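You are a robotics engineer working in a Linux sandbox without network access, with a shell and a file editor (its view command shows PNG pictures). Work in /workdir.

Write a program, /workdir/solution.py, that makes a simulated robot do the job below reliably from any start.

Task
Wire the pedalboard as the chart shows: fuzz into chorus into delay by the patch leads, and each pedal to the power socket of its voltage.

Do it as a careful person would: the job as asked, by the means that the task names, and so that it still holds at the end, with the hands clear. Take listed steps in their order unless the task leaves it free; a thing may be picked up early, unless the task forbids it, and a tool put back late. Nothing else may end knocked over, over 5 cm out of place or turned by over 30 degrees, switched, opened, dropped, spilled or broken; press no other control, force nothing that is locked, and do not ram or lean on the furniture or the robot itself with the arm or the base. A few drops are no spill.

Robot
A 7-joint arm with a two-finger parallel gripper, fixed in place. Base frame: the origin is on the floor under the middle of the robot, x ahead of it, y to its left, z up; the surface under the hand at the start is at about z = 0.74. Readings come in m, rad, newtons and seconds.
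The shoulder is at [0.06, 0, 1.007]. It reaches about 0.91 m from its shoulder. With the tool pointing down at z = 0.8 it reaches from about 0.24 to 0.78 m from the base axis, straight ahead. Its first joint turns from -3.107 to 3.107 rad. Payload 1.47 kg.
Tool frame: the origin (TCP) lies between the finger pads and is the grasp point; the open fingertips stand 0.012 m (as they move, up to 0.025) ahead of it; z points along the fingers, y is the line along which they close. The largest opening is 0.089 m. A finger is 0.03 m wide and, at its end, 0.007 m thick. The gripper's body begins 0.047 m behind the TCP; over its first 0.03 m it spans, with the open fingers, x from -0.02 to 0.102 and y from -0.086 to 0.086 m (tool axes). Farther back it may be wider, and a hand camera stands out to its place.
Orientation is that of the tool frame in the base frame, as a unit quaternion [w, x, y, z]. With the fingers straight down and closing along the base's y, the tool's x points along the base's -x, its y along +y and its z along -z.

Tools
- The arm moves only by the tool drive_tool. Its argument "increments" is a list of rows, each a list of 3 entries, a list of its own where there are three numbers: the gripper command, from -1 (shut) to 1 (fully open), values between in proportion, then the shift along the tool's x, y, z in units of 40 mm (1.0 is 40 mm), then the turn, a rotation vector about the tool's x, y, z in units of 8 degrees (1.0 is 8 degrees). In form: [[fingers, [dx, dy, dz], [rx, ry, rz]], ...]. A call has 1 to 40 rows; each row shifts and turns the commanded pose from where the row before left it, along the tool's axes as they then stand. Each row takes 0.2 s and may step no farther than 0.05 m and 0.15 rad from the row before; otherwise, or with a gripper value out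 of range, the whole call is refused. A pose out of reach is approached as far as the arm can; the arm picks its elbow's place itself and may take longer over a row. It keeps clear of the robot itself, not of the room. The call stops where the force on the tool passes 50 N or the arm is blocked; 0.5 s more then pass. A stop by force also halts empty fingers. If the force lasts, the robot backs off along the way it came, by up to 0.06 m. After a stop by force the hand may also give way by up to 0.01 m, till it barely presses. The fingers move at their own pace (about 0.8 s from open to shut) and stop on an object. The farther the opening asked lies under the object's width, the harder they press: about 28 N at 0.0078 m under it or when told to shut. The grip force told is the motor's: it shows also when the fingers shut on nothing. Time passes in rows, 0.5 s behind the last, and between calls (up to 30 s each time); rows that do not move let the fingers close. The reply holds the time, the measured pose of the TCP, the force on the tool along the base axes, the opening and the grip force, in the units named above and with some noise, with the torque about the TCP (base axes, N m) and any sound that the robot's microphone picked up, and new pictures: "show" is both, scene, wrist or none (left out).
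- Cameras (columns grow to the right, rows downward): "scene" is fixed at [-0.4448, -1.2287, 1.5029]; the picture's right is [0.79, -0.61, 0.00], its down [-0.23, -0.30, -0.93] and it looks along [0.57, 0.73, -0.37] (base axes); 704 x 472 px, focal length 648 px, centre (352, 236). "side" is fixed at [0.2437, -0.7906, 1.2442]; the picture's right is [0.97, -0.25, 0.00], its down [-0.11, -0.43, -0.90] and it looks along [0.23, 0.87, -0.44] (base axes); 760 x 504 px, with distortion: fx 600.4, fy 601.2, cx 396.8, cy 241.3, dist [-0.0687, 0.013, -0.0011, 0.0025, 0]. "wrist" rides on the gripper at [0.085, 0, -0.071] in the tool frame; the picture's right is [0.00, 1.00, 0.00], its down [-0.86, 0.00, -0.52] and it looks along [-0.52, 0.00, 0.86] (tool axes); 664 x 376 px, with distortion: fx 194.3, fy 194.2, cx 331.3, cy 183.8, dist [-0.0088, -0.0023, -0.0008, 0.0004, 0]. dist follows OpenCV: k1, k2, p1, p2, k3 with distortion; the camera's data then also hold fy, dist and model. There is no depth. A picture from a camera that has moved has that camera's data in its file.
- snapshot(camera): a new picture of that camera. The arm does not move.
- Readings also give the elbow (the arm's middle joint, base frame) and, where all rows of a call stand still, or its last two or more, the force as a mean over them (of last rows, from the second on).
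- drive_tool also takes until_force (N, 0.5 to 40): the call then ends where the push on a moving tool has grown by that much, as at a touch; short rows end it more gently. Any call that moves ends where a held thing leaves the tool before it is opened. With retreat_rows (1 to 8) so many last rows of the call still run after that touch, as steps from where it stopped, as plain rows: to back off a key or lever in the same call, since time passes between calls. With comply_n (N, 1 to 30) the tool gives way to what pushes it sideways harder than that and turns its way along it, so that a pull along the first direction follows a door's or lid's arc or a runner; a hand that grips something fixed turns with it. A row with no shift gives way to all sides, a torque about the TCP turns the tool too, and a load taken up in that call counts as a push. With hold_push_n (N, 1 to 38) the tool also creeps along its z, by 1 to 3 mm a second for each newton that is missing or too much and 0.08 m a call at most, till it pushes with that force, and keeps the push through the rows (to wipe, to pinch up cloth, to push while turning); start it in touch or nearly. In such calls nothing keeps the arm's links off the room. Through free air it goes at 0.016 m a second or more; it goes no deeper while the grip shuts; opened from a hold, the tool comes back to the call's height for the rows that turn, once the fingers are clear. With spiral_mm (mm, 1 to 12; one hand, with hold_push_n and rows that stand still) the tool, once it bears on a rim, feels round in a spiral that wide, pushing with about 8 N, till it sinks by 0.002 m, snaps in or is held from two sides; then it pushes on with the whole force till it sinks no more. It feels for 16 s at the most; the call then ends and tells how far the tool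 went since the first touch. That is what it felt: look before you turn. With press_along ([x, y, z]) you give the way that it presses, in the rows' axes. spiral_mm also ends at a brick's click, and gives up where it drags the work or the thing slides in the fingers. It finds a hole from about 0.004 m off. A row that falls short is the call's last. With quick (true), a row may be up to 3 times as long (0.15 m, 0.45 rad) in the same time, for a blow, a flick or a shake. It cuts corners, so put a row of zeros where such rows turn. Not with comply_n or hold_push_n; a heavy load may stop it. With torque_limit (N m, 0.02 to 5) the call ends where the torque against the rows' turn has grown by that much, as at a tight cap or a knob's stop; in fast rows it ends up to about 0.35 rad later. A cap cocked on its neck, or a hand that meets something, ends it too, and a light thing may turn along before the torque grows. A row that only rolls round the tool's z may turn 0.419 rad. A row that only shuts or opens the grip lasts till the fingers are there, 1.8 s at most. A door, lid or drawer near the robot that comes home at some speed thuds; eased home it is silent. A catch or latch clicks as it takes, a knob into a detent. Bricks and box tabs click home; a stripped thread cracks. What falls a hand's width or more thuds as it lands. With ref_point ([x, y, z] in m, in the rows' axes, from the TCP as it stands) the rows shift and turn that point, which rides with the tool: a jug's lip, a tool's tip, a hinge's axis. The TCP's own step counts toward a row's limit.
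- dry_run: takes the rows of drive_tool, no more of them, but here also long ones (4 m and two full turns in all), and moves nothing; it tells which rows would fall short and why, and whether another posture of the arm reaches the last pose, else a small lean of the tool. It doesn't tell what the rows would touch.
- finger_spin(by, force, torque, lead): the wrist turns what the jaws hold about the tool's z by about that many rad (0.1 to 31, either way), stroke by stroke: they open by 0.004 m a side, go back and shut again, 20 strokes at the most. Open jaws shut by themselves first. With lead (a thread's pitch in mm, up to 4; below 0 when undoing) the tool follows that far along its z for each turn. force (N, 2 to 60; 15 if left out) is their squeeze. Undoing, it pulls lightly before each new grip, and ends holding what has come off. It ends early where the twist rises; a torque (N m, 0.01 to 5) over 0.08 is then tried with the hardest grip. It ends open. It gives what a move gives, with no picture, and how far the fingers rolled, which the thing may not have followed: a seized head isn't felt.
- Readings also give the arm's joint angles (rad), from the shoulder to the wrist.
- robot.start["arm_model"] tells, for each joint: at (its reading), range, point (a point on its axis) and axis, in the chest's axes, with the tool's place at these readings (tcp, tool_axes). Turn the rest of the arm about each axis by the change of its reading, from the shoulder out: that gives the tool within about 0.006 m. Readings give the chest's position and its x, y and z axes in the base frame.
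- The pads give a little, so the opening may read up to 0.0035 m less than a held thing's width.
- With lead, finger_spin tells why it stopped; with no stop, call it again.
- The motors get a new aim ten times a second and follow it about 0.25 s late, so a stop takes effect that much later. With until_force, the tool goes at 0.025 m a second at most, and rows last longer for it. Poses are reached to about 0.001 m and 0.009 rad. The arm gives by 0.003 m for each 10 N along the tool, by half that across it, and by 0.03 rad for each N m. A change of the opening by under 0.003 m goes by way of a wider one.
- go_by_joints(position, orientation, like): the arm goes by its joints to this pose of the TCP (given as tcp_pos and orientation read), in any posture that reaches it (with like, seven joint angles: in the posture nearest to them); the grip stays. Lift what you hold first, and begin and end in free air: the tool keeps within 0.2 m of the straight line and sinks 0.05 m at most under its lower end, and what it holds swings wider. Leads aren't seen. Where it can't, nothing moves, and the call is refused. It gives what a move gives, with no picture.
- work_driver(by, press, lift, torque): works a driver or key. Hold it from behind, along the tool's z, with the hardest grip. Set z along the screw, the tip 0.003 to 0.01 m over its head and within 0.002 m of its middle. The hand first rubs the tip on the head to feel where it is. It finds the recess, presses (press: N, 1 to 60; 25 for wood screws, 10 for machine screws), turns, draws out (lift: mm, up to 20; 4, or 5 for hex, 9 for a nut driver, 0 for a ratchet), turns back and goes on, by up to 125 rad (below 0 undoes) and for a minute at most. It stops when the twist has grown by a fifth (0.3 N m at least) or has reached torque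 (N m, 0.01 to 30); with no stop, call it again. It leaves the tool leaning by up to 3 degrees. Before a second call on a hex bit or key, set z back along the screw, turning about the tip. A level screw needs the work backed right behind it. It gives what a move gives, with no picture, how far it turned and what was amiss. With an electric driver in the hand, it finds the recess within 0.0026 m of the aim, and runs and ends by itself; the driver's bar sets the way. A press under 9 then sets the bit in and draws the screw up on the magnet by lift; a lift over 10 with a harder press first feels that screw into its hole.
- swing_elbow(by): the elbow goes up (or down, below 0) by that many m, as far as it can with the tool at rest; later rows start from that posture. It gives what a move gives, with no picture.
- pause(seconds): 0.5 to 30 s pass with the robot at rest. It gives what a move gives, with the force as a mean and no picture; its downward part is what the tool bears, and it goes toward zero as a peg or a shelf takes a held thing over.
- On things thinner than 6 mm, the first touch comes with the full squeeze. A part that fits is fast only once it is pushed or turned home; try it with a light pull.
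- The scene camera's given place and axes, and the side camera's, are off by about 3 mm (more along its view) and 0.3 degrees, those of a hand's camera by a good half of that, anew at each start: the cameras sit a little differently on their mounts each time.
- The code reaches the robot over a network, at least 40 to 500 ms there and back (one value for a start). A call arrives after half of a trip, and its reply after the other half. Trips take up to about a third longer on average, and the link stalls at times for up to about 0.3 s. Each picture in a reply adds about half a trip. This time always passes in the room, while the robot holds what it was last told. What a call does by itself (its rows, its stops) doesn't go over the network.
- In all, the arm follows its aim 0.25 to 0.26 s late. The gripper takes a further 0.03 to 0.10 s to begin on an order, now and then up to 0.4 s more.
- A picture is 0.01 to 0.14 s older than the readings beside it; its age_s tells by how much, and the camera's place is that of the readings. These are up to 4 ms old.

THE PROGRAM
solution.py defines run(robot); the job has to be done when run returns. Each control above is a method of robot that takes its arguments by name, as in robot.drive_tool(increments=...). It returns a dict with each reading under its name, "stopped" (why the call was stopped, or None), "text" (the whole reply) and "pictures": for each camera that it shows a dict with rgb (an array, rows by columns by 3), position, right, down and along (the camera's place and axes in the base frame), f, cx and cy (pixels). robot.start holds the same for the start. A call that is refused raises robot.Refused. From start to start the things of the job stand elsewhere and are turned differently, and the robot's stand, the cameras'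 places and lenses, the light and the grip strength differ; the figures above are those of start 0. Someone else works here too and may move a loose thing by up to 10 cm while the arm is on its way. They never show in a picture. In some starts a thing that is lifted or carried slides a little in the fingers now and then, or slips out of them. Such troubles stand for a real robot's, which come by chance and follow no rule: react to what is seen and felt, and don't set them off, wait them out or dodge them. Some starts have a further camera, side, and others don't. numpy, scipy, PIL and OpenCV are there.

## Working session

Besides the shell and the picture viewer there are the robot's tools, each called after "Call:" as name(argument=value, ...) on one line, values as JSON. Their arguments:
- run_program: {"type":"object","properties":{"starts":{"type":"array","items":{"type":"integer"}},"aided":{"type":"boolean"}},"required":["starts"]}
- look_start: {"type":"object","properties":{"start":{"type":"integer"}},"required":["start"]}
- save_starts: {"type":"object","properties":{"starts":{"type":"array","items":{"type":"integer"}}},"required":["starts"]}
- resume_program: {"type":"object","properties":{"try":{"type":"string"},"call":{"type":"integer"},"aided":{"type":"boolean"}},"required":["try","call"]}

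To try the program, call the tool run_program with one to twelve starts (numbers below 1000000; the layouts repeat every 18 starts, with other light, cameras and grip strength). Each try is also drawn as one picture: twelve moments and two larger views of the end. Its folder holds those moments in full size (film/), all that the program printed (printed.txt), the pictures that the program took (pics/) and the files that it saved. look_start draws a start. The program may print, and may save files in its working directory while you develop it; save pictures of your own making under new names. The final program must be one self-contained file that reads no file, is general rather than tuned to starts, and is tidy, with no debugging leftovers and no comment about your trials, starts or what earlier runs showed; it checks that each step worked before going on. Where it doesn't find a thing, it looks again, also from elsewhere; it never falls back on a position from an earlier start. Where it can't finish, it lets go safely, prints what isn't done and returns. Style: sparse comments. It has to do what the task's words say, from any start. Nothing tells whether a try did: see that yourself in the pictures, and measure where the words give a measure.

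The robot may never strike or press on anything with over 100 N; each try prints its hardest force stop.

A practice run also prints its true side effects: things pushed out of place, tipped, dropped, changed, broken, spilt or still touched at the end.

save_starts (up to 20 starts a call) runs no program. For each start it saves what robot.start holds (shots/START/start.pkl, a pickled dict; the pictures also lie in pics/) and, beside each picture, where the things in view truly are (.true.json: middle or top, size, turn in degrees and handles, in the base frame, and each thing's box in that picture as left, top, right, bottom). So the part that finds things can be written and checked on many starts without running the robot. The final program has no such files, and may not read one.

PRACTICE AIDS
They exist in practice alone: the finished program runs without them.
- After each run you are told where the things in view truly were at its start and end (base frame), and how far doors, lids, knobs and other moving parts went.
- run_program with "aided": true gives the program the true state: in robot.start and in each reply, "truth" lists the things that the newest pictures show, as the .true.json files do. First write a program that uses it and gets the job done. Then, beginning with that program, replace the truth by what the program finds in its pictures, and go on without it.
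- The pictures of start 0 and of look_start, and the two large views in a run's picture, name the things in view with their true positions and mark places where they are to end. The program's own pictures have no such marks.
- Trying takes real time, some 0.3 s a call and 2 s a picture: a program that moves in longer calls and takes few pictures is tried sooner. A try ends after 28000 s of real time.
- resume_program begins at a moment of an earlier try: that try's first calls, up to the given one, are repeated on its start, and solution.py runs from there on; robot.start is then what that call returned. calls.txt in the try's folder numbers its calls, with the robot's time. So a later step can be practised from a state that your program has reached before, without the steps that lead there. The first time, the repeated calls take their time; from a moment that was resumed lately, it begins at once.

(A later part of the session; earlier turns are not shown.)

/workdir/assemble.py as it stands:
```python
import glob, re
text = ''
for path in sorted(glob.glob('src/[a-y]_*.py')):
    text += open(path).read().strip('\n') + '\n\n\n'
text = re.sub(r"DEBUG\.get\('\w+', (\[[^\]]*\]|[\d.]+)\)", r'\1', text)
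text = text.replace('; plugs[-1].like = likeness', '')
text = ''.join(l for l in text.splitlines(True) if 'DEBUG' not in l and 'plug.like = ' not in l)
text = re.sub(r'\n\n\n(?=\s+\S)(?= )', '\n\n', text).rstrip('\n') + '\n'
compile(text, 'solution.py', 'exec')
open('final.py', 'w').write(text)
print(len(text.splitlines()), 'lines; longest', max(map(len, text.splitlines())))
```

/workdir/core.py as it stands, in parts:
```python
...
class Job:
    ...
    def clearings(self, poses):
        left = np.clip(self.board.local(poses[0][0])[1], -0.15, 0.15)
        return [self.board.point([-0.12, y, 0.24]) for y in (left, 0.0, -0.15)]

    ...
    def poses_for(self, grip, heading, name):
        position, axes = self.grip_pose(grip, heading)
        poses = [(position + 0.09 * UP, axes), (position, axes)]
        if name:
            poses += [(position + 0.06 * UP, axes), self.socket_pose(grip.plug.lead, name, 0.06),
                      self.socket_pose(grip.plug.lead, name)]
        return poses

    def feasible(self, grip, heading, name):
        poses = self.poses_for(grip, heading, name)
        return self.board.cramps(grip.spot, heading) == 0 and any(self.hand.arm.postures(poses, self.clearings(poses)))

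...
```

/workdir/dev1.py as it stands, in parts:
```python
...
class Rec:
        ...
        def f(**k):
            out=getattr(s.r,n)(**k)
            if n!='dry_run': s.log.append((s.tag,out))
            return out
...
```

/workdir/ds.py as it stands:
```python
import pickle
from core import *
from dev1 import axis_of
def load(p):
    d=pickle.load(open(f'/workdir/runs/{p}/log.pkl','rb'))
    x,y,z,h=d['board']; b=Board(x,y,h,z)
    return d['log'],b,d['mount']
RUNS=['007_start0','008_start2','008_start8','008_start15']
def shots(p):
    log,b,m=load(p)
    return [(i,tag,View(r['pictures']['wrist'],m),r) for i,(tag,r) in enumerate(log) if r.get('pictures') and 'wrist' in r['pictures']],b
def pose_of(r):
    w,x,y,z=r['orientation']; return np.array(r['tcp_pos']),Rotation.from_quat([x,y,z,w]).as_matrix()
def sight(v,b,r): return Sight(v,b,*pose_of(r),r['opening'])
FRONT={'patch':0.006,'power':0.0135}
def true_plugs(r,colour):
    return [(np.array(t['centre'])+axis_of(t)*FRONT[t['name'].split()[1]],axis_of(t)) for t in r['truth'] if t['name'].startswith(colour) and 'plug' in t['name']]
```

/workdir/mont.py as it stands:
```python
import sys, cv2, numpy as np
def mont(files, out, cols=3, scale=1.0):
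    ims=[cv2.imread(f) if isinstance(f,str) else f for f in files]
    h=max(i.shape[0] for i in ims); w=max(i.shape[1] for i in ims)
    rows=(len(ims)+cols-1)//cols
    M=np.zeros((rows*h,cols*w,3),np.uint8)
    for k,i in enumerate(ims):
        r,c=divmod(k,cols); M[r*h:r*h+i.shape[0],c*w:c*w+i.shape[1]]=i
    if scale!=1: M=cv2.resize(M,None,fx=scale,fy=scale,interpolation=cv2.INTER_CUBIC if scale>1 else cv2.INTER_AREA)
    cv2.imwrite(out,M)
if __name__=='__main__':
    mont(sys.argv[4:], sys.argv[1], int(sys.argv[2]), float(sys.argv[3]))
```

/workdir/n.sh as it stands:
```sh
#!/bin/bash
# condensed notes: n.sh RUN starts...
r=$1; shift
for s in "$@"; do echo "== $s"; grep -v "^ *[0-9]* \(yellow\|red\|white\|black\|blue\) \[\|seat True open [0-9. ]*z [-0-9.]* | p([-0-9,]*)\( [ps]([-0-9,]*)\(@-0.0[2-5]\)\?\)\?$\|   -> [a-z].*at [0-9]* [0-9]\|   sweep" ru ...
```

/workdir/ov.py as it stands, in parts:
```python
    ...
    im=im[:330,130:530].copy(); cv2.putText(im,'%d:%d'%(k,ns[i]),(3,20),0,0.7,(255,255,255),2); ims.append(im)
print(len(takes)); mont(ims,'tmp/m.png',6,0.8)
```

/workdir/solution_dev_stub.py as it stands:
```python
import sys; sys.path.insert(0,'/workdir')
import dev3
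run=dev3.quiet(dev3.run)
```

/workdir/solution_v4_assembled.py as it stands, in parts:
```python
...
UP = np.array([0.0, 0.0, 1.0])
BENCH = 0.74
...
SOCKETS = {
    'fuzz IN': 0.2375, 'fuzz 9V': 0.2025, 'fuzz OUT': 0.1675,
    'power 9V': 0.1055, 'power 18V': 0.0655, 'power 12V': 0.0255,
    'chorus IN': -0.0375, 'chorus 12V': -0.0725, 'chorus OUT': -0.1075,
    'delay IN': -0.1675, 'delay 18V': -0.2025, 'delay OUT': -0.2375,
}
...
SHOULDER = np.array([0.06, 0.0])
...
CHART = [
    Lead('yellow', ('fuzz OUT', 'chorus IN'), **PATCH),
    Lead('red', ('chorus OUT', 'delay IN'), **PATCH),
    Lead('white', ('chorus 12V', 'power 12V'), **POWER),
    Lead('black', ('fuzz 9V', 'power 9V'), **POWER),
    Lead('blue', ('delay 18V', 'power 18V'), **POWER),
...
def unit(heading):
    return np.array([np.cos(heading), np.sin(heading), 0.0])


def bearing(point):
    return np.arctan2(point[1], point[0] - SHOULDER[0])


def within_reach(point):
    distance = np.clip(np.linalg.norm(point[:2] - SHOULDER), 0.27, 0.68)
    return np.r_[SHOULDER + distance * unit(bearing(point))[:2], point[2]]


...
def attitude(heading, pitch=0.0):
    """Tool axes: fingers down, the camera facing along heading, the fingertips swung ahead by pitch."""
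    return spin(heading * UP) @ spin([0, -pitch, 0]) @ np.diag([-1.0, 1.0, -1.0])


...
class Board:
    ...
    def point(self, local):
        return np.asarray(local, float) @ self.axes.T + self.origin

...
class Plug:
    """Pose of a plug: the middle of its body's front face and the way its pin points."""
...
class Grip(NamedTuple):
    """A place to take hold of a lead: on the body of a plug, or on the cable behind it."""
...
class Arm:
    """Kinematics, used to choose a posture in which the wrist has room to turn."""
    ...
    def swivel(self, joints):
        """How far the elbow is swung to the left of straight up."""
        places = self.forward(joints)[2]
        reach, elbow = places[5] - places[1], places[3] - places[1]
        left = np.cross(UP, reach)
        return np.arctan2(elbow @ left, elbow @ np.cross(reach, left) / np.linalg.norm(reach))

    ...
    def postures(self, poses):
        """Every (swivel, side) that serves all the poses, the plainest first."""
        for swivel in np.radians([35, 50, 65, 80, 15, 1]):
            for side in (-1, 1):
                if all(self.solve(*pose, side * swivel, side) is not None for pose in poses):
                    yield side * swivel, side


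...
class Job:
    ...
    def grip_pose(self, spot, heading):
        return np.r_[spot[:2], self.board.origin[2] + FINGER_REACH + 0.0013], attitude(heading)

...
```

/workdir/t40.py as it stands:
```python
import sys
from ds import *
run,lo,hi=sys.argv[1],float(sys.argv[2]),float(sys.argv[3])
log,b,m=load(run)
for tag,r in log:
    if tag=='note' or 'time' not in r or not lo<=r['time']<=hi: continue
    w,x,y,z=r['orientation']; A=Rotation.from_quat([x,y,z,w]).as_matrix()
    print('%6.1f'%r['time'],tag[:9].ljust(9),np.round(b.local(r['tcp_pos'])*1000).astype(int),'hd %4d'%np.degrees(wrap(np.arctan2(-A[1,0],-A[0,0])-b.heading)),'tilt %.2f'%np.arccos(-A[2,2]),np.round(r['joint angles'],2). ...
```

```bash
cd /workdir && nproc && cat > t42.py <<'EOF'
import sys,glob,os,time,importlib.util
from multiprocessing import Pool
from ds import *
import solution_v4_assembled as old
runs={}
for p in sorted(glob.glob('runs/0[12]*_start*/log.pkl')):
    n=os.path.basename(os.path.dirname(p)); runs[int(n.split('start')[1])%18]=n
class R:
    class Refused(Exception): pass
class Stop(Exception): pass
def one(k):
    log,b,m=load(runs[k]); r=R(); r.start=log[0][1]; del log
    j=Job(r); j.board=b; out=[]; res=[]
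    def prep(poses):
        p=next(j.hand.arm.postures(poses,j.clearings(poses)),None); p2=next(j.hand.arm.postures(poses[::-1],j.clearings(poses[::-1])),None)
        res.append('%s%s'%tuple('-' if q is None else '%d'%round(np.degrees(j.hand.arm.swivel(q[2]))) for q in (p,p2))); raise Stop
    j.prepare=prep
    def t(f,*a):
        try: f(*a)
        except Stop: pass
    t(j.measure_board,None)
    for s in [(-0.2, 0.24), (-0.1, 0.2), (-0.27, 0.22)]: t(j.sweep,*s)
    t(j.inspect)
    for x in (-0.05,-0.15,-0.26):
        for y in (-0.3,0,0.3): t(j.close_look,b.point([x,y,0]))
    oa=old.Arm(r.start); cnt=np.zeros((2,2),int); rng=np.random.default_rng(k); lost=[]; t0=0
    for i in range(60):
        x,y,h=rng.uniform(-0.27,-0.05),rng.uniform(-0.28,0.28),rng.uniform(-1.5,1.5)
        lead=CHART[rng.integers(5)]; name=min(lead.sockets,key=lambda n:abs(SOCKETS[n]-y))
        plug=Plug(lead,b.point([x,y,lead.radius]),b.heading+h); g=Grip(plug,plug.nose-0.02*plug.axis,plug.heading,0.02,0)
        poses=j.poses_for(g,g.heading,name)
        t1=time.time(); n=any(j.hand.arm.postures(poses,j.clearings(poses))); t0=max(t0,time.time()-t1); o=any(oa.postures([poses[1],poses[-1]]))
        cnt[int(o),int(n)]+=1
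        if o and not n: lost.append((round(x,2),round(y,2),round(h,1)))
    return '%2d hd %3d %s old/new %s %.1fs lost %s'%(k,np.degrees(b.heading),' '.join(res),cnt.tolist(),t0,lost)
with Pool(4) as p:
    for l in p.imap(one,sorted(runs)): print(l)
EOF
OMP_NUM_THREADS=1 python3 t42.py
```

```text
2
 0 hd   0 -35-50 -35-35 -35-35 -35-35 -35-35 -35-35 -35-35 -35-35 -35-35 -35-35 -35-35 -35-35 -35-35 -35-35 old/new [[1, 0], [1, 58]] 1.5s lost [(-0.27, 0.15, 1.4)]
 2 hd  45 -35-35 -35-35 -35-35 -35-35 -35-35 -35-35 -35-35 -35-35 -35-35 -35-35 -35-35 -35-35 -35-35 -35-35 old/new [[2, 2], [1, 55]] 1.5s lost [(-0.26, -0.13, 0.5)]
 4 hd  45 -35-35 -35-35 -35-35 -35-35 -35-35 -35-35 -35-35 -35-35 -35-35 -35-35 -35-35 -35-35 -35-35 -35-35 old/new [[3, 4], [0, 53]] 1.4s lost []
 6 hd  43 -35-35 -35-35 -35-35 -35-35 -35-35 -35-35 -35-35 -35-35 -35-35 -35-35 -35-35 -35-35 -35-35 -35-35 old/new [[8, 1], [1, 50]] 1.8s lost [(-0.26, -0.15, 0.8)]
 7 hd  32 -35-35 -35-35 -35-35 -35-35 -35-35 -35-35 -35-35 -35-35 -35-35 -35-35 -35-35 -35-35 -35-35 -35-35 old/new [[15, 1], [1, 43]] 1.3s lost [(-0.12, -0.11, 1.1)]
 8 hd  43 -35-35 -35-35 -35-35 -35-35 -35-35 -35-35 -35-35 -35-35 -35-35 -35-35 -35-35 -35-35 -35-35 -35-35 old/new [[10, 0], [3, 47]] 1.2s lost [(-0.24, -0.04, 1.2), (-0.21, -0.22, 1.0), (-0.26, -0.19, 0.6)]
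 9 hd  44 -35-35 -35-35 -35-35 -35-35 -35-35 -35-35 -35-35 -35-35 -35-35 -35-35 -35-35 -35-35 -35-35 -35-35 old/new [[3, 3], [1, 53]] 1.2s lost [(-0.1, -0.24, 1.3)]
10 hd  42 -50-35 -35-35 -35-35 -35-35 -35-35 -35-35 -35-35 -35-35 -35-35 -35-35 -35-35 -35-35 -35-35 -35-35 old/new [[2, 2], [0, 56]] 1.2s lost []
11 hd  45 -35-35 -35-35 -35-35 -35-35 -35-35 -35-35 -35-35 -35-35 -35-35 -35-35 -35-35 -35-35 -35-35 -35-35 old/new [[4, 1], [2, 53]] 1.1s lost [(-0.17, -0.1, 0.7), (-0.16, -0.14, 1.4)]
12 hd  44 -35-35 -35-35 -35-35 -35-35 -35-35 -35-35 -35-35 -35-35 -35-35 -35-35 -35-35 -35-35 -35-35 -35-35 old/new [[5, 1], [1, 53]] 1.2s lost [(-0.07, -0.25, 0.7)]
13 hd   2 -50-50 -35-35 -35-35 -35-35 -35-35 -35-35 -35-35 -35-50 -35-35 -35-35 -35-50 -35-35 -35-35 -35-50 old/new [[0, 0], [2, 58]] 1.1s lost [(-0.27, 0.23, 1.5), (-0.25, 0.14, 1.3)]
14 hd  45 -35-35 -35-35 -35-35 -35-35 -35-35 -35-35 -35-35 -35-35 -35-35 -35-35 -35-35 -35-35 -35-35 -35-35 old/new [[0, 1], [2, 57]] 1.0s lost [(-0.26, -0.19, 1.1), (-0.25, -0.27, 0.4)]
15 hd  44 -35-35 -35-35 -35-35 -35-35 -35-35 -35-35 -35-35 -35-35 -35-35 -35-35 -35-35 -35-35 -35-35 -35-35 old/new [[3, 0], [3, 54]] 0.9s lost [(-0.19, -0.02, 1.4), (-0.07, -0.23, 0.4), (-0.16, -0.16, 0.5)]
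16 hd  44 -35-35 -35-35 -35-35 -35-35 -35-35 -35-35 -35-35 -35-35 -35-35 -35-35 -35-35 -35-35 -35-35 -35-35 old/new [[6, 0], [0, 54]] 0.9s lost []
```

```bash
cd /workdir && cat > t43.py <<'EOF'
import sys,glob,os,time
from multiprocessing import Pool
from ds import *
import solution_v4_assembled as old
runs={}
for p in sorted(glob.glob('runs/0[12]*_start*/log.pkl')):
    n=os.path.basename(os.path.dirname(p)); runs[int(n.split('start')[1])%18]=n
class R:
    class Refused(Exception): pass
def one(k):
    log,b,m=load(runs[k]); r=R(); r.start=log[0][1]; del log
    j=Job(r); j.board=b; res=[]; arm=j.hand.arm
    for place in [b.point([-0.08,0,0.24])]+[0.45*unit(w)+(BENCH+0.3)*UP for w in (0.0, 0.4, -0.3, 1.1, -1.0)]:
        position=within_reach(place); q=next(arm.postures([(position,attitude(bearing(position),0.45))],[np.r_[position[:2],BENCH+0.26]]),None)
        res.append('-' if q is None else '%d'%round(np.degrees(arm.swivel(q[2]))))
    oa=old.Arm(r.start); cnt=np.zeros((2,2),int); rng=np.random.default_rng(k); lost=[]
    for i in range(50):
        x,y,h=rng.uniform(-0.29,-0.04),rng.uniform(-0.3,0.3),rng.uniform(-1.6,1.6)
        lead=CHART[rng.integers(5)]
        plug=Plug(lead,b.point([x,y,lead.radius]),b.heading+h); g=Grip(plug,plug.nose,plug.heading,0.08,0)
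        n=any(j.feasible(g,g.heading+t,None) for t in (0,np.pi)); o=any(oa.postures([j.grip_pose(g,g.heading)]))
        cnt[int(o),int(n)]+=1
        if not n: lost.append((round(x,2),round(y,2),round(h,1),round(float(np.linalg.norm(g.spot[:2]-SHOULDER)),2)))
    return '%2d hd %3d %s old/new %s lost %s'%(k,np.degrees(b.heading),' '.join(res),cnt.tolist(),lost)
with Pool(2) as p:
    for l in p.imap(one,sorted(runs)): print(l)
EOF
OMP_NUM_THREADS=1 python3 t43.py
```

```text
 0 hd   0 -35 -35 -35 -35 -35 35 old/new [[0, 0], [2, 48]] lost [(-0.05, -0.29, 1.2, 0.56), (-0.06, -0.26, 1.1, 0.54)]
 2 hd  45 -35 -35 -35 -35 -35 35 old/new [[0, 0], [0, 50]] lost []
 4 hd  45 -35 -35 -35 -35 -35 35 old/new [[0, 0], [0, 50]] lost []
 6 hd  43 -35 -35 -35 -35 -35 35 old/new [[0, 0], [1, 49]] lost [(-0.05, 0.29, -0.8, 0.72)]
 7 hd  32 -35 -35 -35 -35 -35 35 old/new [[1, 0], [2, 47]] lost [(-0.13, 0.29, -0.9, 0.73), (-0.13, 0.28, -0.5, 0.73), (-0.06, 0.2, -1.2, 0.72)]
 8 hd  43 -35 -35 -35 -35 -35 35 old/new [[0, 0], [2, 48]] lost [(-0.21, 0.29, -0.6, 0.52), (-0.09, 0.29, -0.5, 0.61)]
 9 hd  44 -35 -35 -35 -35 -35 35 old/new [[0, 0], [3, 47]] lost [(-0.11, 0.25, 1.2, 0.56), (-0.17, 0.29, -1.2, 0.54), (-0.16, 0.26, 1.2, 0.53)]
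10 hd  42 -35 -35 -35 -35 -35 35 old/new [[0, 0], [0, 50]] lost []
11 hd  45 -35 -35 -35 -35 -35 35 old/new [[0, 0], [3, 47]] lost [(-0.25, 0.26, -1.4, 0.47), (-0.14, 0.24, -1.5, 0.55), (-0.15, 0.28, 1.3, 0.56)]
12 hd  44 -35 -35 -35 -35 -35 35 old/new [[0, 0], [0, 50]] lost []
13 hd   2 -35 -35 -35 -35 -35 35 old/new [[0, 0], [2, 48]] lost [(-0.29, 0.25, 1.6, 0.27), (-0.19, 0.29, -1.5, 0.38)]
14 hd  45 -35 -35 -35 -35 -35 35 old/new [[0, 0], [0, 50]] lost []
15 hd  44 -35 -35 -35 -35 -35 35 old/new [[0, 0], [0, 50]] lost []
16 hd  44 -35 -35 -35 -35 -35 35 old/new [[0, 0], [0, 50]] lost []
```

```bash
cd /workdir && cp solution_dev_stub.py solution.py
```

```text
(no output)
```

Call:
run_program(starts=[130,112,7,8,13,11,122,15], aided=true)

```text
start 130: the program ran to its end; ended at 1388 s after 450 calls; force stops 0; side effects: none; picture: runs/024_start130/film.png
truly, at the start (base frame, m): yellow patch lead middle [0.205, 0.375, 0.743]; yellow patch plug middle [0.256, 0.493, 0.747], turned -35.0 degrees; yellow patch plug middle [0.298, 0.463, 0.747], turned -35.0 degrees; red patch lead middle [0.247, 0.305, 0.743]; red patch plug middle [0.329, 0.404, 0.747], turned -52.0 degrees; red patch plug middle [0.361, 0.363, 0.747], turned -52.0 degrees; black power lead middle [0.156, 0.503, 0.742]; black power plug middle [0.223, 0.598, 0.746], turned -48.0 degrees; black power plug middle [0.257, 0.559, 0.746], turned -48.0 degrees; white power lead middle [0.314, 0.413, 0.743]; white power plug middle [0.377, 0.512, 0.746], turned -53.0 degrees; white power plug middle [0.408, 0.47, 0.746], turned -53.0 degrees; blue power lead middle [0.393, 0.334, 0.742]; blue power plug middle [0.484, 0.407, 0.746], turned -68.0 degrees; blue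 power plug middle [0.503, 0.359, 0.746], turned -68.0 degrees; fuse middle [0.584, 0.062, 0.759], turned 135.0 degrees
truly, at the end (base frame, m): yellow patch lead middle [0.331, 0.448, 0.76]; yellow patch plug middle [0.338, 0.6, 0.778], turned -44.0 degrees; yellow patch plug middle [0.484, 0.457, 0.778], turned -45.0 degrees; red patch lead middle [0.475, 0.294, 0.759]; red patch plug middle [0.534, 0.408, 0.778], turned -45.0 degrees; red patch plug middle [0.577, 0.366, 0.778], turned -45.0 degrees; black power lead middle [0.268, 0.505, 0.76]; black power plug middle [0.308, 0.62, 0.778], turned -44.0 degrees; black power plug middle [0.377, 0.552, 0.778], turned -45.0 degrees; white power lead middle [0.398, 0.379, 0.759]; white power plug middle [0.434, 0.496, 0.778], turned -44.0 degrees; white power plug middle [0.504, 0.427, 0.778], turned -45.0 degrees; blue power lead middle [0.44, 0.368, 0.766]; blue power plug middle [0.406, 0.524, 0.778], turned -44.0 degrees; blue power plug middle [0.597, 0.336, 0.778], turned -45.0 degrees; tall valve middle [0.725, 0.204, 0.791], turned -20.0 degrees

start 112: the program ran to its end; ended at 1736 s after 573 calls; force stops 0; side effects: none; picture: runs/024_start112/film.png
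truly, at the start (base frame, m): yellow patch lead middle [0.205, 0.375, 0.743]; yellow patch plug middle [0.256, 0.493, 0.747], turned -35.0 degrees; yellow patch plug middle [0.298, 0.463, 0.747], turned -35.0 degrees; red patch lead middle [0.247, 0.305, 0.743]; red patch plug middle [0.329, 0.404, 0.747], turned -52.0 degrees; red patch plug middle [0.361, 0.363, 0.747], turned -52.0 degrees; black power lead middle [0.156, 0.503, 0.742]; black power plug middle [0.223, 0.598, 0.746], turned -48.0 degrees; black power plug middle [0.257, 0.559, 0.746], turned -48.0 degrees; white power lead middle [0.314, 0.413, 0.743]; white power plug middle [0.377, 0.512, 0.746], turned -53.0 degrees; white power plug middle [0.408, 0.47, 0.746], turned -53.0 degrees; blue power lead middle [0.393, 0.334, 0.742]; blue power plug middle [0.484, 0.407, 0.746], turned -68.0 degrees; blue power plug middle [0.503, 0.359, 0.746], turned -68.0 degrees; pedalboard middle [0.512, 0.534, 0.781], turned -45.0 degrees
truly, at the end (base frame, m): yellow patch lead middle [0.335, 0.445, 0.76]; yellow patch plug middle [0.338, 0.6, 0.778], turned -44.0 degrees; yellow patch plug middle [0.484, 0.457, 0.778], turned -44.0 degrees; red patch lead middle [0.47, 0.298, 0.759]; red patch plug middle [0.534, 0.408, 0.778], turned -45.0 degrees; red patch plug middle [0.577, 0.366, 0.778], turned -45.0 degrees; black power lead middle [0.268, 0.505, 0.76]; black power plug middle [0.308, 0.62, 0.778], turned -44.0 degrees; black power plug middle [0.377, 0.552, 0.778], turned -45.0 degrees; white power lead middle [0.384, 0.401, 0.76]; white power plug middle [0.434, 0.496, 0.778], turned -45.0 degrees; white power plug middle [0.503, 0.427, 0.778], turned -47.0 degrees; blue power lead middle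 [0.441, 0.367, 0.768]; blue power plug middle [0.406, 0.524, 0.778], turned -44.0 degrees; blue power plug middle [0.596, 0.335, 0.778], turned -44.0 degrees; pedalboard middle [0.512, 0.535, 0.781], turned -45.0 degrees

start 7: the program ran to its end; ended at 825 s after 269 calls; force stops 0; side effects: none; picture: runs/024_start7/film.png
truly, at the start (base frame, m): yellow patch lead middle [0.215, 0.448, 0.743]; yellow patch plug middle [0.294, 0.55, 0.747], turned -50.0 degrees; yellow patch plug middle [0.328, 0.51, 0.747], turned -50.0 degrees; red patch lead middle [0.372, 0.317, 0.743]; red patch plug middle [0.454, 0.416, 0.747], turned -51.0 degrees; red patch plug middle [0.486, 0.375, 0.747], turned -51.0 degrees; black power lead middle [0.089, 0.464, 0.742]; black power plug middle [0.158, 0.557, 0.746], turned -49.0 degrees; black power plug middle [0.192, 0.517, 0.746], turned -49.0 degrees; white power lead middle [0.314, 0.39, 0.742]; white power plug middle [0.368, 0.492, 0.746], turned -41.0 degrees; white power plug middle [0.407, 0.458, 0.746], turned -41.0 degrees; blue power lead middle [0.484, 0.24, 0.742]; blue power plug middle [0.565, 0.322, 0.746], turned -57.0 degrees; blue power plug middle [0.593, 0.279, 0.746], turned -57.0 degrees; fuse middle [0.584, 0.062, 0.759], turned 135.0 degrees
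truly, at the end (base frame, m): yellow patch lead middle [0.307, 0.49, 0.76]; yellow patch plug middle [0.315, 0.642, 0.778], turned -45.0 degrees; yellow patch plug middle [0.459, 0.497, 0.778], turned -46.0 degrees; red patch lead middle [0.441, 0.34, 0.759]; red patch plug middle [0.509, 0.447, 0.778], turned -45.0 degrees; red patch plug middle [0.551, 0.404, 0.778], turned -45.0 degrees; black power lead middle [0.243, 0.548, 0.76]; black power plug middle [0.285, 0.662, 0.778], turned -45.0 degrees; black power plug middle [0.354, 0.593, 0.778], turned -45.0 degrees; white power lead middle [0.366, 0.423, 0.758]; white power plug middle [0.409, 0.535, 0.778], turned -45.0 degrees; white power plug middle [0.478, 0.466, 0.778], turned -45.0 degrees; blue power lead middle [0.414, 0.409, 0.768]; blue power plug middle [0.382, 0.565, 0.778], turned -45.0 degrees; blue power plug middle [0.57, 0.374, 0.779], turned -46.0 degrees; pedalboard middle [0.488, 0.574, 0.781], turned -45.0 degrees

start 8: the program ran to its end; ended at 1034 s after 340 calls; force stops 0; side effects: none; picture: runs/024_start8/film.png
truly, at the start (base frame, m): yellow patch lead middle [0.147, 0.423, 0.743]; yellow patch plug middle [0.23, 0.521, 0.747], turned -52.0 degrees; yellow patch plug middle [0.262, 0.479, 0.747], turned -52.0 degrees; red patch lead middle [0.389, 0.197, 0.745]; red patch plug middle [0.393, 0.325, 0.747], turned -12.0 degrees; red patch plug middle [0.443, 0.313, 0.747], turned -14.0 degrees; black power lead middle [0.063, 0.527, 0.742]; black power plug middle [0.157, 0.595, 0.746], turned -67.0 degrees; black power plug middle [0.177, 0.547, 0.746], turned -67.0 degrees; white power lead middle [0.239, 0.356, 0.742]; white power plug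 middle [0.304, 0.452, 0.746], turned -47.0 degrees; white power plug middle [0.339, 0.414, 0.746], turned -47.0 degrees; blue power lead middle [0.422, 0.18, 0.742]; blue power plug middle [0.488, 0.271, 0.746], turned -47.0 degrees; blue power plug middle [0.522, 0.24, 0.746], turned -48.0 degrees; short valve middle [0.595, 0.073, 0.78], turned -57.0 degrees
truly, at the end (base frame, m): yellow patch lead middle [0.288, 0.417, 0.761]; yellow patch plug middle [0.295, 0.574, 0.778], turned -46.0 degrees; yellow patch plug middle [0.436, 0.426, 0.778], turned -46.0 degrees; red patch lead middle [0.404, 0.312, 0.771]; red patch plug middle [0.485, 0.375, 0.778], turned -46.0 degrees; red patch plug middle [0.526, 0.332, 0.778], turned -46.0 degrees; black power lead middle [0.221, 0.481, 0.76]; black power plug middle [0.265, 0.594, 0.778], turned -46.0 degrees; black power plug middle [0.332, 0.524, 0.778], turned -46.0 degrees; white power lead middle [0.331, 0.376, 0.76]; white power plug middle [0.387, 0.466, 0.778], turned -46.0 degrees; white power plug middle [0.455, 0.396, 0.778], turned -47.0 degrees; blue power lead middle [0.387, 0.342, 0.785]; blue power plug middle [0.36, 0.495, 0.778], turned -46.0 degrees; blue power plug middle [0.544, 0.302, 0.778], turned -48.0 degrees; tall valve middle [0.69, 0.168, 0.791], turned -20.0 degrees

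start 13: the program ran to its end; ended at 1018 s after 348 calls; force stops 0; side effects: none; picture: runs/024_start13/film.png
truly, at the start (base frame, m): yellow patch lead middle [0.358, 0.042, 0.743]; yellow patch plug middle [0.484, 0.067, 0.747], turned -91.0 degrees; yellow patch plug middle [0.483, 0.015, 0.747], turned -91.0 degrees; red patch lead middle [0.372, -0.154, 0.745]; red patch plug middle [0.496, -0.131, 0.747], turned -90.0 degrees; red patch plug middle [0.498, -0.175, 0.747], turned -93.0 degrees; black power lead middle [0.382, 0.151, 0.742]; black power plug middle [0.497, 0.164, 0.746], turned -97.0 degrees; black power plug middle [0.49, 0.112, 0.746], turned -97.0 degrees; white power lead middle [0.405, -0.046, 0.742]; white power plug middle [0.518, -0.022, 0.746], turned -91.0 degrees; white power plug middle [0.517, -0.074, 0.746], turned -91.0 degrees; blue power lead middle [0.365, -0.195, 0.742]; blue power plug middle [0.48, -0.237, 0.746], turned -119.0 degrees; blue power plug middle [0.437, -0.271, 0.746], turned -113.0 degrees; pedalboard middle [0.642, -0.063, 0.781], turned -87.0 degrees
truly, at the end (base frame, m): yellow patch lead middle [0.451, -0.009, 0.761]; yellow patch plug middle [0.56, 0.103, 0.778], turned -87.0 degrees; yellow patch plug middle [0.569, -0.101, 0.778], turned -87.0 degrees; red patch lead middle [0.47, -0.167, 0.766]; red patch plug middle [0.572, -0.171, 0.778], turned -88.0 degrees; red patch plug middle [0.575, -0.231, 0.778], turned -88.0 degrees; black power lead middle [0.442, 0.089, 0.76]; black power plug middle [0.551, 0.138, 0.778], turned -87.0 degrees; black power plug middle [0.554, 0.041, 0.778], turned -88.0 degrees; white power lead middle [0.456, -0.068, 0.76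]; white power plug middle [0.559, -0.039, 0.778], turned -88.0 degrees; white power plug middle [0.563, -0.136, 0.778], turned -89.0 degrees; blue power lead middle [0.474, -0.134, 0.78]; blue power plug middle [0.556, 0.001, 0.779], turned -87.0 degrees; blue power plug middle [0.569, -0.266, 0.778], turned -88.0 degrees; tall valve middle [0.557, -0.469, 0.791], turned -65.0 degrees

start 11: the program ran to its end; ended at 984 s after 331 calls; force stops 0; side effects: none; picture: runs/024_start11/film.png
truly, at the start (base frame, m): yellow patch lead middle [0.18, 0.374, 0.743]; yellow patch plug middle [0.216, 0.497, 0.747], turned -28.0 degrees; yellow patch plug middle [0.262, 0.473, 0.747], turned -28.0 degrees; red patch lead middle [0.317, 0.218, 0.743]; red patch plug middle [0.382, 0.329, 0.747], turned -41.0 degrees; red patch plug middle [0.421, 0.294, 0.747], turned -44.0 degrees; black power lead middle [0.065, 0.505, 0.742]; black power plug middle [0.136, 0.597, 0.746], turned -51.0 degrees; black power plug middle [0.169, 0.556, 0.746], turned -51.0 degrees; white power lead middle [0.286, 0.367, 0.742]; white power plug middle [0.361, 0.455, 0.746], turned -53.0 degrees; white power plug middle [0.392, 0.414, 0.746], turned -53.0 degrees; blue power lead middle [0.387, 0.174, 0.742]; blue power plug middle [0.472, 0.253, 0.746], turned -59.0 degrees; blue power plug middle [0.496, 0.208, 0.746], turned -62.0 degrees; short valve middle [0.595, 0.073, 0.78], turned -57.0 degrees
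truly, at the end (base frame, m): yellow patch lead middle [0.285, 0.435, 0.76]; yellow patch plug middle [0.291, 0.588, 0.778], turned -44.0 degrees; yellow patch plug middle [0.437, 0.445, 0.778], turned -45.0 degrees; red patch lead middle [0.422, 0.286, 0.759]; red patch plug middle [0.487, 0.395, 0.778], turned -45.0 degrees; red patch plug middle [0.53, 0.353, 0.778], turned -45.0 degrees; black power lead middle [0.22, 0.494, 0.76]; black power plug middle [0.261, 0.608, 0.778], turned -45.0 degrees; black power plug middle [0.33, 0.539, 0.778], turned -44.0 degrees; white power lead middle [0.345, 0.371, 0.758]; white power plug middle [0.387, 0.483, 0.778], turned -44.0 degrees; white power plug middle [0.457, 0.415, 0.778], turned -45.0 degrees; blue power lead middle [0.392, 0.359, 0.769]; blue power plug middle [0.358, 0.511, 0.778], turned -44.0 degrees; blue power plug middle [0.55, 0.323, 0.778], turned -43.0 degrees; tall valve middle [0.69, 0.168, 0.791], turned -20.0 degrees

start 122: the program ran to its end; ended at 746 s after 280 calls; force stops 0; side effects: none; picture: runs/024_start122/film.png
truly, at the start (base frame, m): yellow patch lead middle [0.168, 0.422, 0.743]; yellow patch plug middle [0.258, 0.513, 0.747], turned -57.0 degrees; yellow patch plug middle [0.287, 0.47, 0.747], turned -57.0 degrees; red patch lead middle [0.402, 0.293, 0.743]; red patch plug middle [0.454, 0.41, 0.747], turned -36.0 degrees; red patch plug middle [0.496, 0.38, 0.747], turned -36.0 degrees; black power lead middle [0.154, 0.548, 0.742]; black power plug middle [0.238, 0.628, 0.746], turned -59.0 degrees; black power plug middle [0.264, 0.584, 0.746], turned -59.0 degrees; white power lead middle [0.333, 0.366, 0.742]; white power plug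 middle [0.371, 0.476, 0.746], turned -32.0 degrees; white power plug middle [0.415, 0.448, 0.746], turned -32.0 degrees; blue power lead middle [0.508, 0.218, 0.742]; blue power plug middle [0.575, 0.312, 0.746], turned -48.0 degrees; blue power plug middle [0.609, 0.274, 0.746], turned -48.0 degrees; fuse middle [0.584, 0.062, 0.759], turned 135.0 degrees
truly, at the end (base frame, m): yellow patch lead middle [0.325, 0.461, 0.76]; yellow patch plug middle [0.33, 0.614, 0.778], turned -44.0 degrees; yellow patch plug middle [0.477, 0.471, 0.778], turned -44.0 degrees; red patch lead middle [0.462, 0.314, 0.759]; red patch plug middle [0.527, 0.422, 0.778], turned -44.0 degrees; red patch plug middle [0.571, 0.381, 0.778], turned -44.0 degrees; black power lead middle [0.26, 0.518, 0.76]; black power plug middle [0.3, 0.633, 0.778], turned -44.0 degrees; black power plug middle [0.369, 0.565, 0.778], turned -44.0 degrees; white power lead middle [0.386, 0.397, 0.758]; white power plug middle [0.427, 0.51, 0.778], turned -44.0 degrees; white power plug middle [0.497, 0.442, 0.778], turned -44.0 degrees; blue power lead middle [0.434, 0.382, 0.768]; blue power plug middle [0.398, 0.537, 0.778], turned -44.0 degrees; blue power plug middle [0.591, 0.351, 0.778], turned -44.0 degrees; pedalboard middle [0.504, 0.549, 0.781], turned -44.0 degrees

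start 15: the program ran to its end; ended at 947 s after 327 calls; force stops 0; side effects: none; picture: runs/024_start15/film.png
truly, at the start (base frame, m): yellow patch lead middle [0.245, 0.333, 0.743]; yellow patch plug middle [0.255, 0.461, 0.747], turned -16.0 degrees; yellow patch plug middle [0.305, 0.446, 0.747], turned -16.0 degrees; red patch lead middle [0.354, 0.191, 0.743]; red patch plug middle [0.399, 0.312, 0.747], turned -32.0 degrees; red patch plug middle [0.443, 0.284, 0.747], turned -32.0 degrees; black power lead middle [0.15, 0.484, 0.742]; black power plug middle [0.21, 0.583, 0.746], turned -44.0 degrees; black power plug middle [0.247, 0.547, 0.746], turned -44.0 degrees; white power lead middle [0.33, 0.307, 0.742]; white power plug middle [0.36, 0.419, 0.746], turned -28.0 degrees; white power plug middle [0.406, 0.395, 0.746], turned -28.0 degrees; blue power lead middle [0.511, 0.092, 0.742]; blue power plug middle [0.497, 0.206, 0.746], turned -6.0 degrees; blue power plug middle [0.549, 0.2, 0.746], turned -6.0 degrees; pickup ring middle [-0.046, 0.713, 0.746], turned -42.0 degrees
truly, at the end (base frame, m): yellow patch lead middle [0.29, 0.428, 0.76]; yellow patch plug middle [0.303, 0.58, 0.778], turned -47.0 degrees; yellow patch plug middle [0.443, 0.431, 0.778], turned -47.0 degrees; red patch lead middle [0.42, 0.274, 0.759]; red patch plug middle [0.491, 0.38, 0.778], turned -47.0 degrees; red patch plug middle [0.532, 0.336, 0.778], turned -47.0 degrees; black power lead middle [0.225, 0.492, 0.76]; black power plug middle [0.273, 0.6, 0.778], turned -46.0 degrees; black power plug middle [0.339, 0.529, 0.778], turned -46.0 degrees; white power lead middle [0.348, 0.36, 0.758]; white power plug middle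 [0.394, 0.471, 0.778], turned -47.0 degrees; white power plug middle [0.462, 0.4, 0.778], turned -47.0 degrees; blue power lead middle [0.395, 0.344, 0.768]; blue power plug middle [0.367, 0.501, 0.778], turned -46.0 degrees; blue power plug middle [0.55, 0.305, 0.779], turned -47.0 degrees; string nut middle [0.122, 0.836, 0.753], turned 45.0 degrees
```

```bash
cd /workdir && cp solution_v4_assembled.py solution.py && W=120 ./n.sh 024 130 112 7 8 13 11 122 15 | grep -v "laid open [2346]\.\|survey" 
```

```text
== 130
  143   IN-HAND off [-9.1, 0.8, 0.5] axis [0.01, -0.0]
  180   -> SHIFT [-257, -3] at 106 0.64 0B:1.6 0c:0.6 1B:3.5 1c:0.7
  225   -> SHIFT [-208, -69] at 54 0.51 0B:1.1 0c:0.5 1B:4.6 1c:0.8
  334   -> SHIFT [-235, -113] at 190 1.16 0B:3.3 0c:1.2
  382   -> SHIFT [-210, -138] at 134 0.74 0B:1.8 0c:0.7
  445   -> SHIFT [-176, -183] at 110 0.65 0B:3.5 0c:0.7
  502   -> SHIFT [-132, -179] at 58 0.50 0B:3.2 0c:0.5
  556   -> SHIFT [-187, -255] at 78 0.57 0B:3.7 0c:0.6
  792   -> SHIFT [-114, -68] at 60 0.52 0B:1.9 0c:0.5
 1018   -> SHIFT [-83, -132] at 56 0.52 0B:2.1 0c:0.5 1B:4.6 1c:0.9
 1122   -> SHIFT [-148, -108] at 128 2.11 0B:4.2 0c:2.1
 1177   -> SHIFT [-211, -196] at 152 0.84 0B:2.5 0c:0.8
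 1229   -> SHIFT [-206, -219] at 136 0.82 0B:2.6 0c:0.8
 1380 inspect [] -1/0.74 -1/0.81 -1/0.87 0/0.88 -1/0.82 -1/0.81 -1/0.78 -1/0.71 1/0.87 1/0.86
== 112
  136   IN-HAND off [-7.0, -0.1, -0.4] axis [-0.0, -0.0]
  173   -> SHIFT [-257, -3] at 106 0.65 0B:1.7 0c:0.7 1B:3.9 1c:0.7
  217   -> SHIFT [-260, -56] at 102 0.63 0B:2.0 0c:0.6 1B:4.7 1c:0.8
  334   -> SHIFT [-206, 32] at 62 0.93 0B:3.2 0c:0.9
  381   -> SHIFT [-208, -122] at 110 0.65 0B:1.4 0c:0.7
  446   -> SHIFT [-179, -168] at 62 0.51 0B:4.1 0c:0.5
  502   -> SHIFT [-153, -198] at 78 0.56 0B:2.3 0c:0.6
  546   -> SHIFT [-201, -219] at 54 0.49 0B:1.6 0c:0.5
  595   -> SHIFT [-177, -224] at 54 0.49 0B:1.1 0c:0.5
  640   -> SHIFT [-164, -207] at 54 0.49 0B:1.5 0c:0.5
  698   -> SHIFT [-182, -236] at 70 0.54 0B:0.8 0c:0.5
  841   -> SHIFT [-106, -75] at 76 0.57 0B:1.1 0c:0.6 1B:3.0 1c:0.6
  907   -> SHIFT [-186, 15] at 84 0.59 0B:2.6 0c:0.6
 1050   -> SHIFT [-208, 46] at 80 0.58 0B:3.0 0c:0.6
 1106   -> SHIFT [-197, 15] at 128 0.73 0B:2.3 0c:0.7
 1364   -> SHIFT [-101, -55] at 76 0.83 0B:2.6 0c:0.8 1B:4.0 1c:0.8
 1411   -> SHIFT [-157, -147] at 64 0.60 0B:2.7 0c:0.8 1B:1.3 1c:0.6
 1431   carry stopped row 28: the force on the tool changed b [-184, -89, 33]
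 1448   CAUGHT [-185,-90,85][6,-2,-1]
 1457   -> SHIFT [-168, -90] at 48 0.49 0B:1.0 0c:0.5 1B:1.9 1c:0.8
 1498   -> SHIFT [-214, -58] at 48 0.49 0B:4.7 0c:0.8 1B:0.9 1c:0.5
 1542   -> SHIFT [-223, -113] at 56 0.52 0B:1.2 0c:0.5 1B:2.3 1c:0.7
 1684   IN-HAND off [-3.2, 0.1, 0.3] axis [-0.01, 0.02]
 1727 inspect [] -1/0.83 -1/0.85 -1/0.86 0/0.88 1/0.63 -1/0.79 0/0.76 -1/0.72 1/0.86 3/0.91
== 7
  357   -> SHIFT [-127, -33] at 76 0.58 0B:2.5 0c:0.6
  401   -> SHIFT [-177, -88] at 64 0.53 0B:2.7 0c:0.5
  565   -> SHIFT [-179, 207] at 52 0.50 0B:0.9 0c:0.5
  771   IN-HAND off [0.1, 0.3, 1.6] axis [-0.01, 0.06]
  794   seat True open 11.6 z 3.6 | p(0,1,1) s(9,0,0)@-0.06
  816 inspect [] -1/0.74 -1/0.73 0/0.87 0/0.88 2/0.77 1/0.84 -1/0.69 -2/0.68 2/0.87 4/0.89
== 8
  624   -> SHIFT [-196, -201] at 152 0.81 0B:2.4 0c:0.8
  696   -> SHIFT [-105, -209] at 48 0.49 0B:0.7 0c:0.5
  758   -> SHIFT [-182, -211] at 48 0.49 0B:0.9 0c:0.5
  821   -> SHIFT [-122, -217] at 20 0.00 0B:0.2 0c:0.5
  875   laid open 11.8 z 1.8 [-152, -207] -71
  892   -> SHIFT [-159, -200] at 56 0.52 0B:2.4 0c:0.5
 1026 inspect [] -1/0.86 0/0.88 -1/0.85 -1/0.87 -1/0.73 -1/0.78 -1/0.76 -2/0.73 1/0.74 0/0.85
== 13
  152   IN-HAND off [-1.0, -0.2, -2.3] axis [0.01, -0.01]
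  280   carry stopped row 8: the force on the tool changed by [-85, -64, 54]
  281   carry stopped row 2: the force on the tool changed by [-85, -64, 55]
  295   laid open 14.3 z 1.0 [-75, -93] -46
  305   -> SHIFT [-112, -77] at 54 0.49 0B:0.1 0c:0.5
  484   -> SHIFT [-54, 60] at 48 0.49 0B:0.5 0c:0.5
  636   -> SHIFT [-111, 173] at 56 0.52 0B:2.2 0c:0.5
  679   -> SHIFT [-175, 148] at 48 0.49 0B:0.6 0c:0.5
  778   -> SHIFT [-137, -146] at 56 0.61 0B:1.2 0c:0.7 1B:3.4 1c:0.6
  798   carry stopped row 33: the force on the tool changed b [-181, -75, 33]
  816   CAUGHT [-181,-76,94][5,-2,-1]
  889   -> SHIFT [-227, -165] at 156 0.81 0B:0.8 0c:0.8
  964   IN-HAND off [-0.4, -0.2, 0.4] axis [0.01, 0.07]
  988   seat True open 12.0 z 0.9 | p(1,-0,1) s(8,-0,-0)@-0.07
 1010 inspect [] 0/0.88 -1/0.85 -1/0.86 0/0.87 0/0.74 0/0.80 0/0.76 0/0.77 2/0.82 3/0.88
== 11
  248   -> SHIFT [-142, -75] at 54 0.49 0B:1.1 0c:0.5
  396   -> SHIFT [-33, 23] at 24 0.08 0B:3.6 0c:0.7 1B:0.3 1c:0.5
  427   laid open 11.9 z 0.8 [-63, 23] 11
  491   -> SHIFT [-137, -30] at 112 0.68 0B:3.8 0c:0.7
  776   -> SHIFT [-193, -212] at 144 0.78 0B:3.0 0c:0.8
  806   carry stopped row 31: the force on the tool changed b [-252, -256, 33]
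  824   CAUGHT [-252,-255,113][4,1,-1]
  842   -> SHIFT [-169, -206] at 48 0.49 0B:1.6 0c:0.5
  899   -> power 18V [-143, -222] at 24 SKEW -0.15 0.19 0B:0.2 0c:0.5
  975 inspect [] -1/0.85 -1/0.86 -1/0.87 0/0.89 0/0.87 0/0.84 -1/0.74 -1/0.68 3/0.91 2/0.89
== 122
  114   -> fuzz OUT [-125, 144] at 20 SKEW -0.15 0.05 0B:0.0 0c:0.5
  364   -> SHIFT [-144, -22] at 100 0.64 0B:1.3 0c:0.6
  402   -> SHIFT [-138, -83] at 48 0.49 0B:0.7 0c:0.5
  738 inspect [] 0/0.86 0/0.84 0/0.87 0/0.88 0/0.83 -1/0.81 -1/0.73 -2/0.67 1/0.85 2/0.88
== 15
  241   -> SHIFT [-128, -88] at 54 0.49 0B:1.7 0c:0.5
  439   -> SHIFT [-108, -50] at 72 0.56 0B:3.4 0c:0.6
  478   -> SHIFT [-141, -84] at 64 0.53 0B:2.7 0c:0.5
  641   -> SHIFT [-113, 171] at 64 0.56 0B:3.0 0c:0.6
  685   -> SHIFT [-181, 146] at 48 0.49 0B:1.6 0c:0.5
  939 inspect [] -1/0.87 -1/0.85 -1/0.85 -1/0.87 0/0.86 -1/0.80 -1/0.71 -1/0.74 1/0.86 2/0.88
```

```bash
cd /workdir && grep -n "" runs/024_start13/notes.txt | sed -n 9,24p | cut -c1-150; python3 t40.py 024_start13 262 300 | cut -c1-60,105-200; cat > t44.py <<'EOF'
import sys
from ds import *
from mont import mont
ims=[]
for spec in sys.argv[1:]:
    run,ts=spec.split(':'); S,b=shots(run)
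    for t in map(float,ts.split(',')):
        i,tag,v,r=min(S,key=lambda s:abs(s[3]['time']-t))
        im=(255*(v.rgb[...,::-1]/255)**0.65).astype(np.uint8)[:330,110:550].copy(); cv2.putText(im,'%s %.0f %s'%(run[9:],r['time'],tag),(3,20),0,0.6,(255,255,255),2); ims.append(im)
mont(ims,'tmp/m.png',3,1.0)
EOF
python3 t44.py 024_start13:255,266,300,772,782,822
```

```text
9:  171   seat True open 14.1 z 1.4 | p(18,-0,-1) p(30,-0,-1)
10:  191 red [-73, -65, 7] -2 like 0.84 err 0.4; [-74, -108, 7] -5 like 0.83 err 0.4
11:  191   -> delay IN [-93, -107] at 20 0.00 0B:0.3 0c:0.5 1B:0.0 1c:0.9
12:  227   seat True open 13.9 z 1.6 | p(19,-0,-0) p(31,-0,-0)
13:  256 red [-63, -52, 8] 26 like 0.83 err 1.4
14:  256   -> chorus OUT [-85, -63] at 24 0.15 0B:0.1 0c:0.5
15:  280   carry stopped row 8: the force on the tool changed by [-85, -64, 54]
16:  281   carry stopped row 2: the force on the tool changed by [-85, -64, 55]
17:  295   laid open 14.3 z 1.0 [-75, -93] -46
18:  305 red [-64, -50, 7] 28 like 0.82 err 0.9
19:  305   -> SHIFT [-112, -77] at 54 0.49 0B:0.1 0c:0.5
20:  340   laid open 6.6 z 1.6 [-202, -27] -34
21:  348 red [-158, -7, 8] 48 like 0.83 err 0.8
22:  348   -> chorus OUT [-173, -25] at 24 0.40 0B:0.4 0c:0.5
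23:  397   seat True open 14.0 z 1.3 | p(19,-0,-0) p(31,-1,-0)
24:  417 white [-42, -7, 8] -9 like 0.72 err 1.8; [-40, 44, 7] -2 like 0.70 err 1.3
 267.7           [-120  -63  240] hd   -3 tilt 0.00 [1.43, 019.9 
 270.0 take      [-78 -58  96] hd   26 tilt 0.00 [0.94, 0.488 
 273.3 take      [-85 -64  43] hd   26 tilt 0.00 [0.79, 0.56 
 274.5 take      [-85 -63  44] hd   26 tilt 0.00 [0.8, 0.55,.8 
 276.5 take      [-84 -63  26] hd   26 tilt 0.01 [0.74, 0.588 
 277.8 take      [-85 -63  26] hd   26 tilt 0.00 [0.74, 0.5914.3 
 280.1 plug_in   [-85 -64  54] hd   26 tilt 0.00 [0.82, 0.5314.0 stopped in row 8: the force on the tool changed by as much as was asked; the commanded pose
 281.4 lay_out   [-85 -64  55] hd   26 tilt 0.00 [0.82, 0.5314.0 stopped in row 2: the force on the tool changed by as much as was asked; the commanded pose
 283.3 lay_out   [-84 -62  28] hd   26 tilt 0.00 [0.74, 0.58 
 284.5 let_go    [-84 -62  28] hd   26 tilt 0.00 [0.74, 0.58 
 293.2 let_go    [-85 -62 214] hd   26 tilt 0.00 [1.34, 0.39 
 294.8 let_go    [-85 -64 234] hd   26 tilt 0.00 [1.36, 0.4,
 297.3 locate    [-179  -35  122] hd  -20 tilt 0.00 [1.56, 09.4 
 299.2 locate    [-90   3 123] hd  -11 tilt 0.00 [1.34, 0.64 
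```

View /workdir/tmp/m.png

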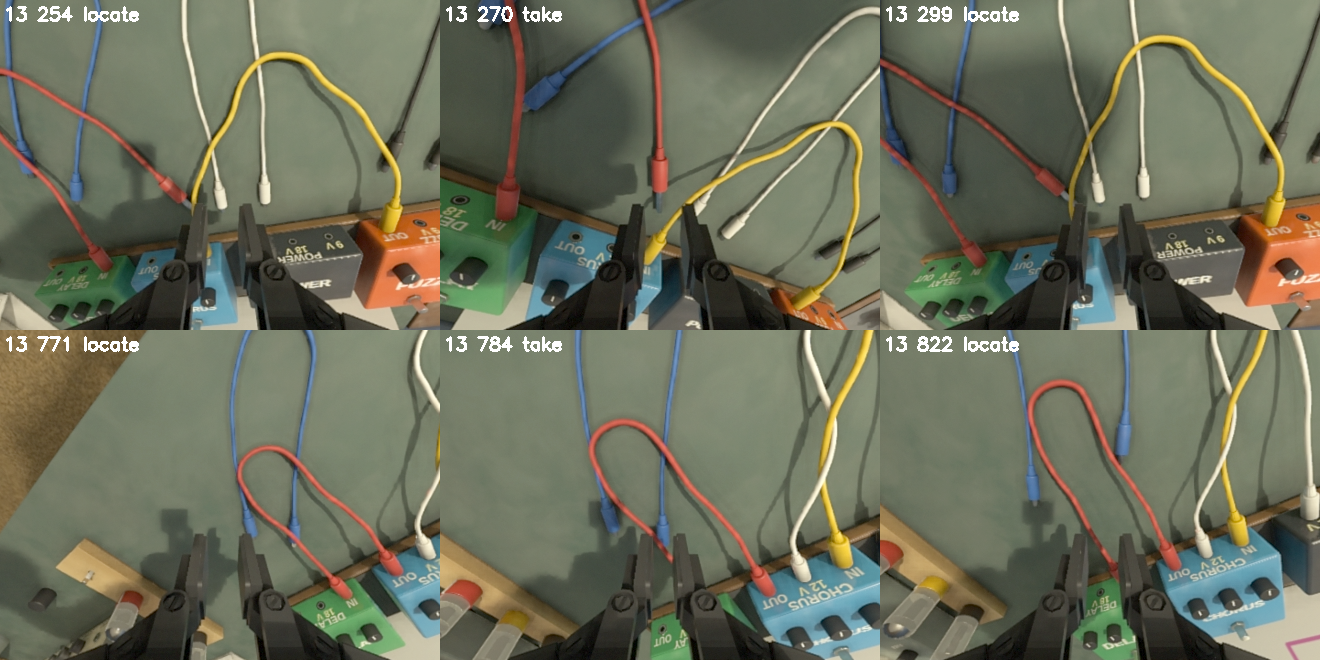

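```bash
cd /workdir && rm -rf src_v5 && cp -r src src_v5 && python3 assemble.py && cp final.py solution.py && python3 -m pyflakes solution.py 2>/dev/null; grep -n "DEBUG\|open(\|import " solution.py
```

```text
1268 lines; longest 124
2:from typing import NamedTuple
4:import cv2
5:import numpy as np
6:from scipy import ndimage
7:from scipy.optimize import least_squares
8:from scipy.spatial.transform import Rotation
9:from scipy.special import expit
```

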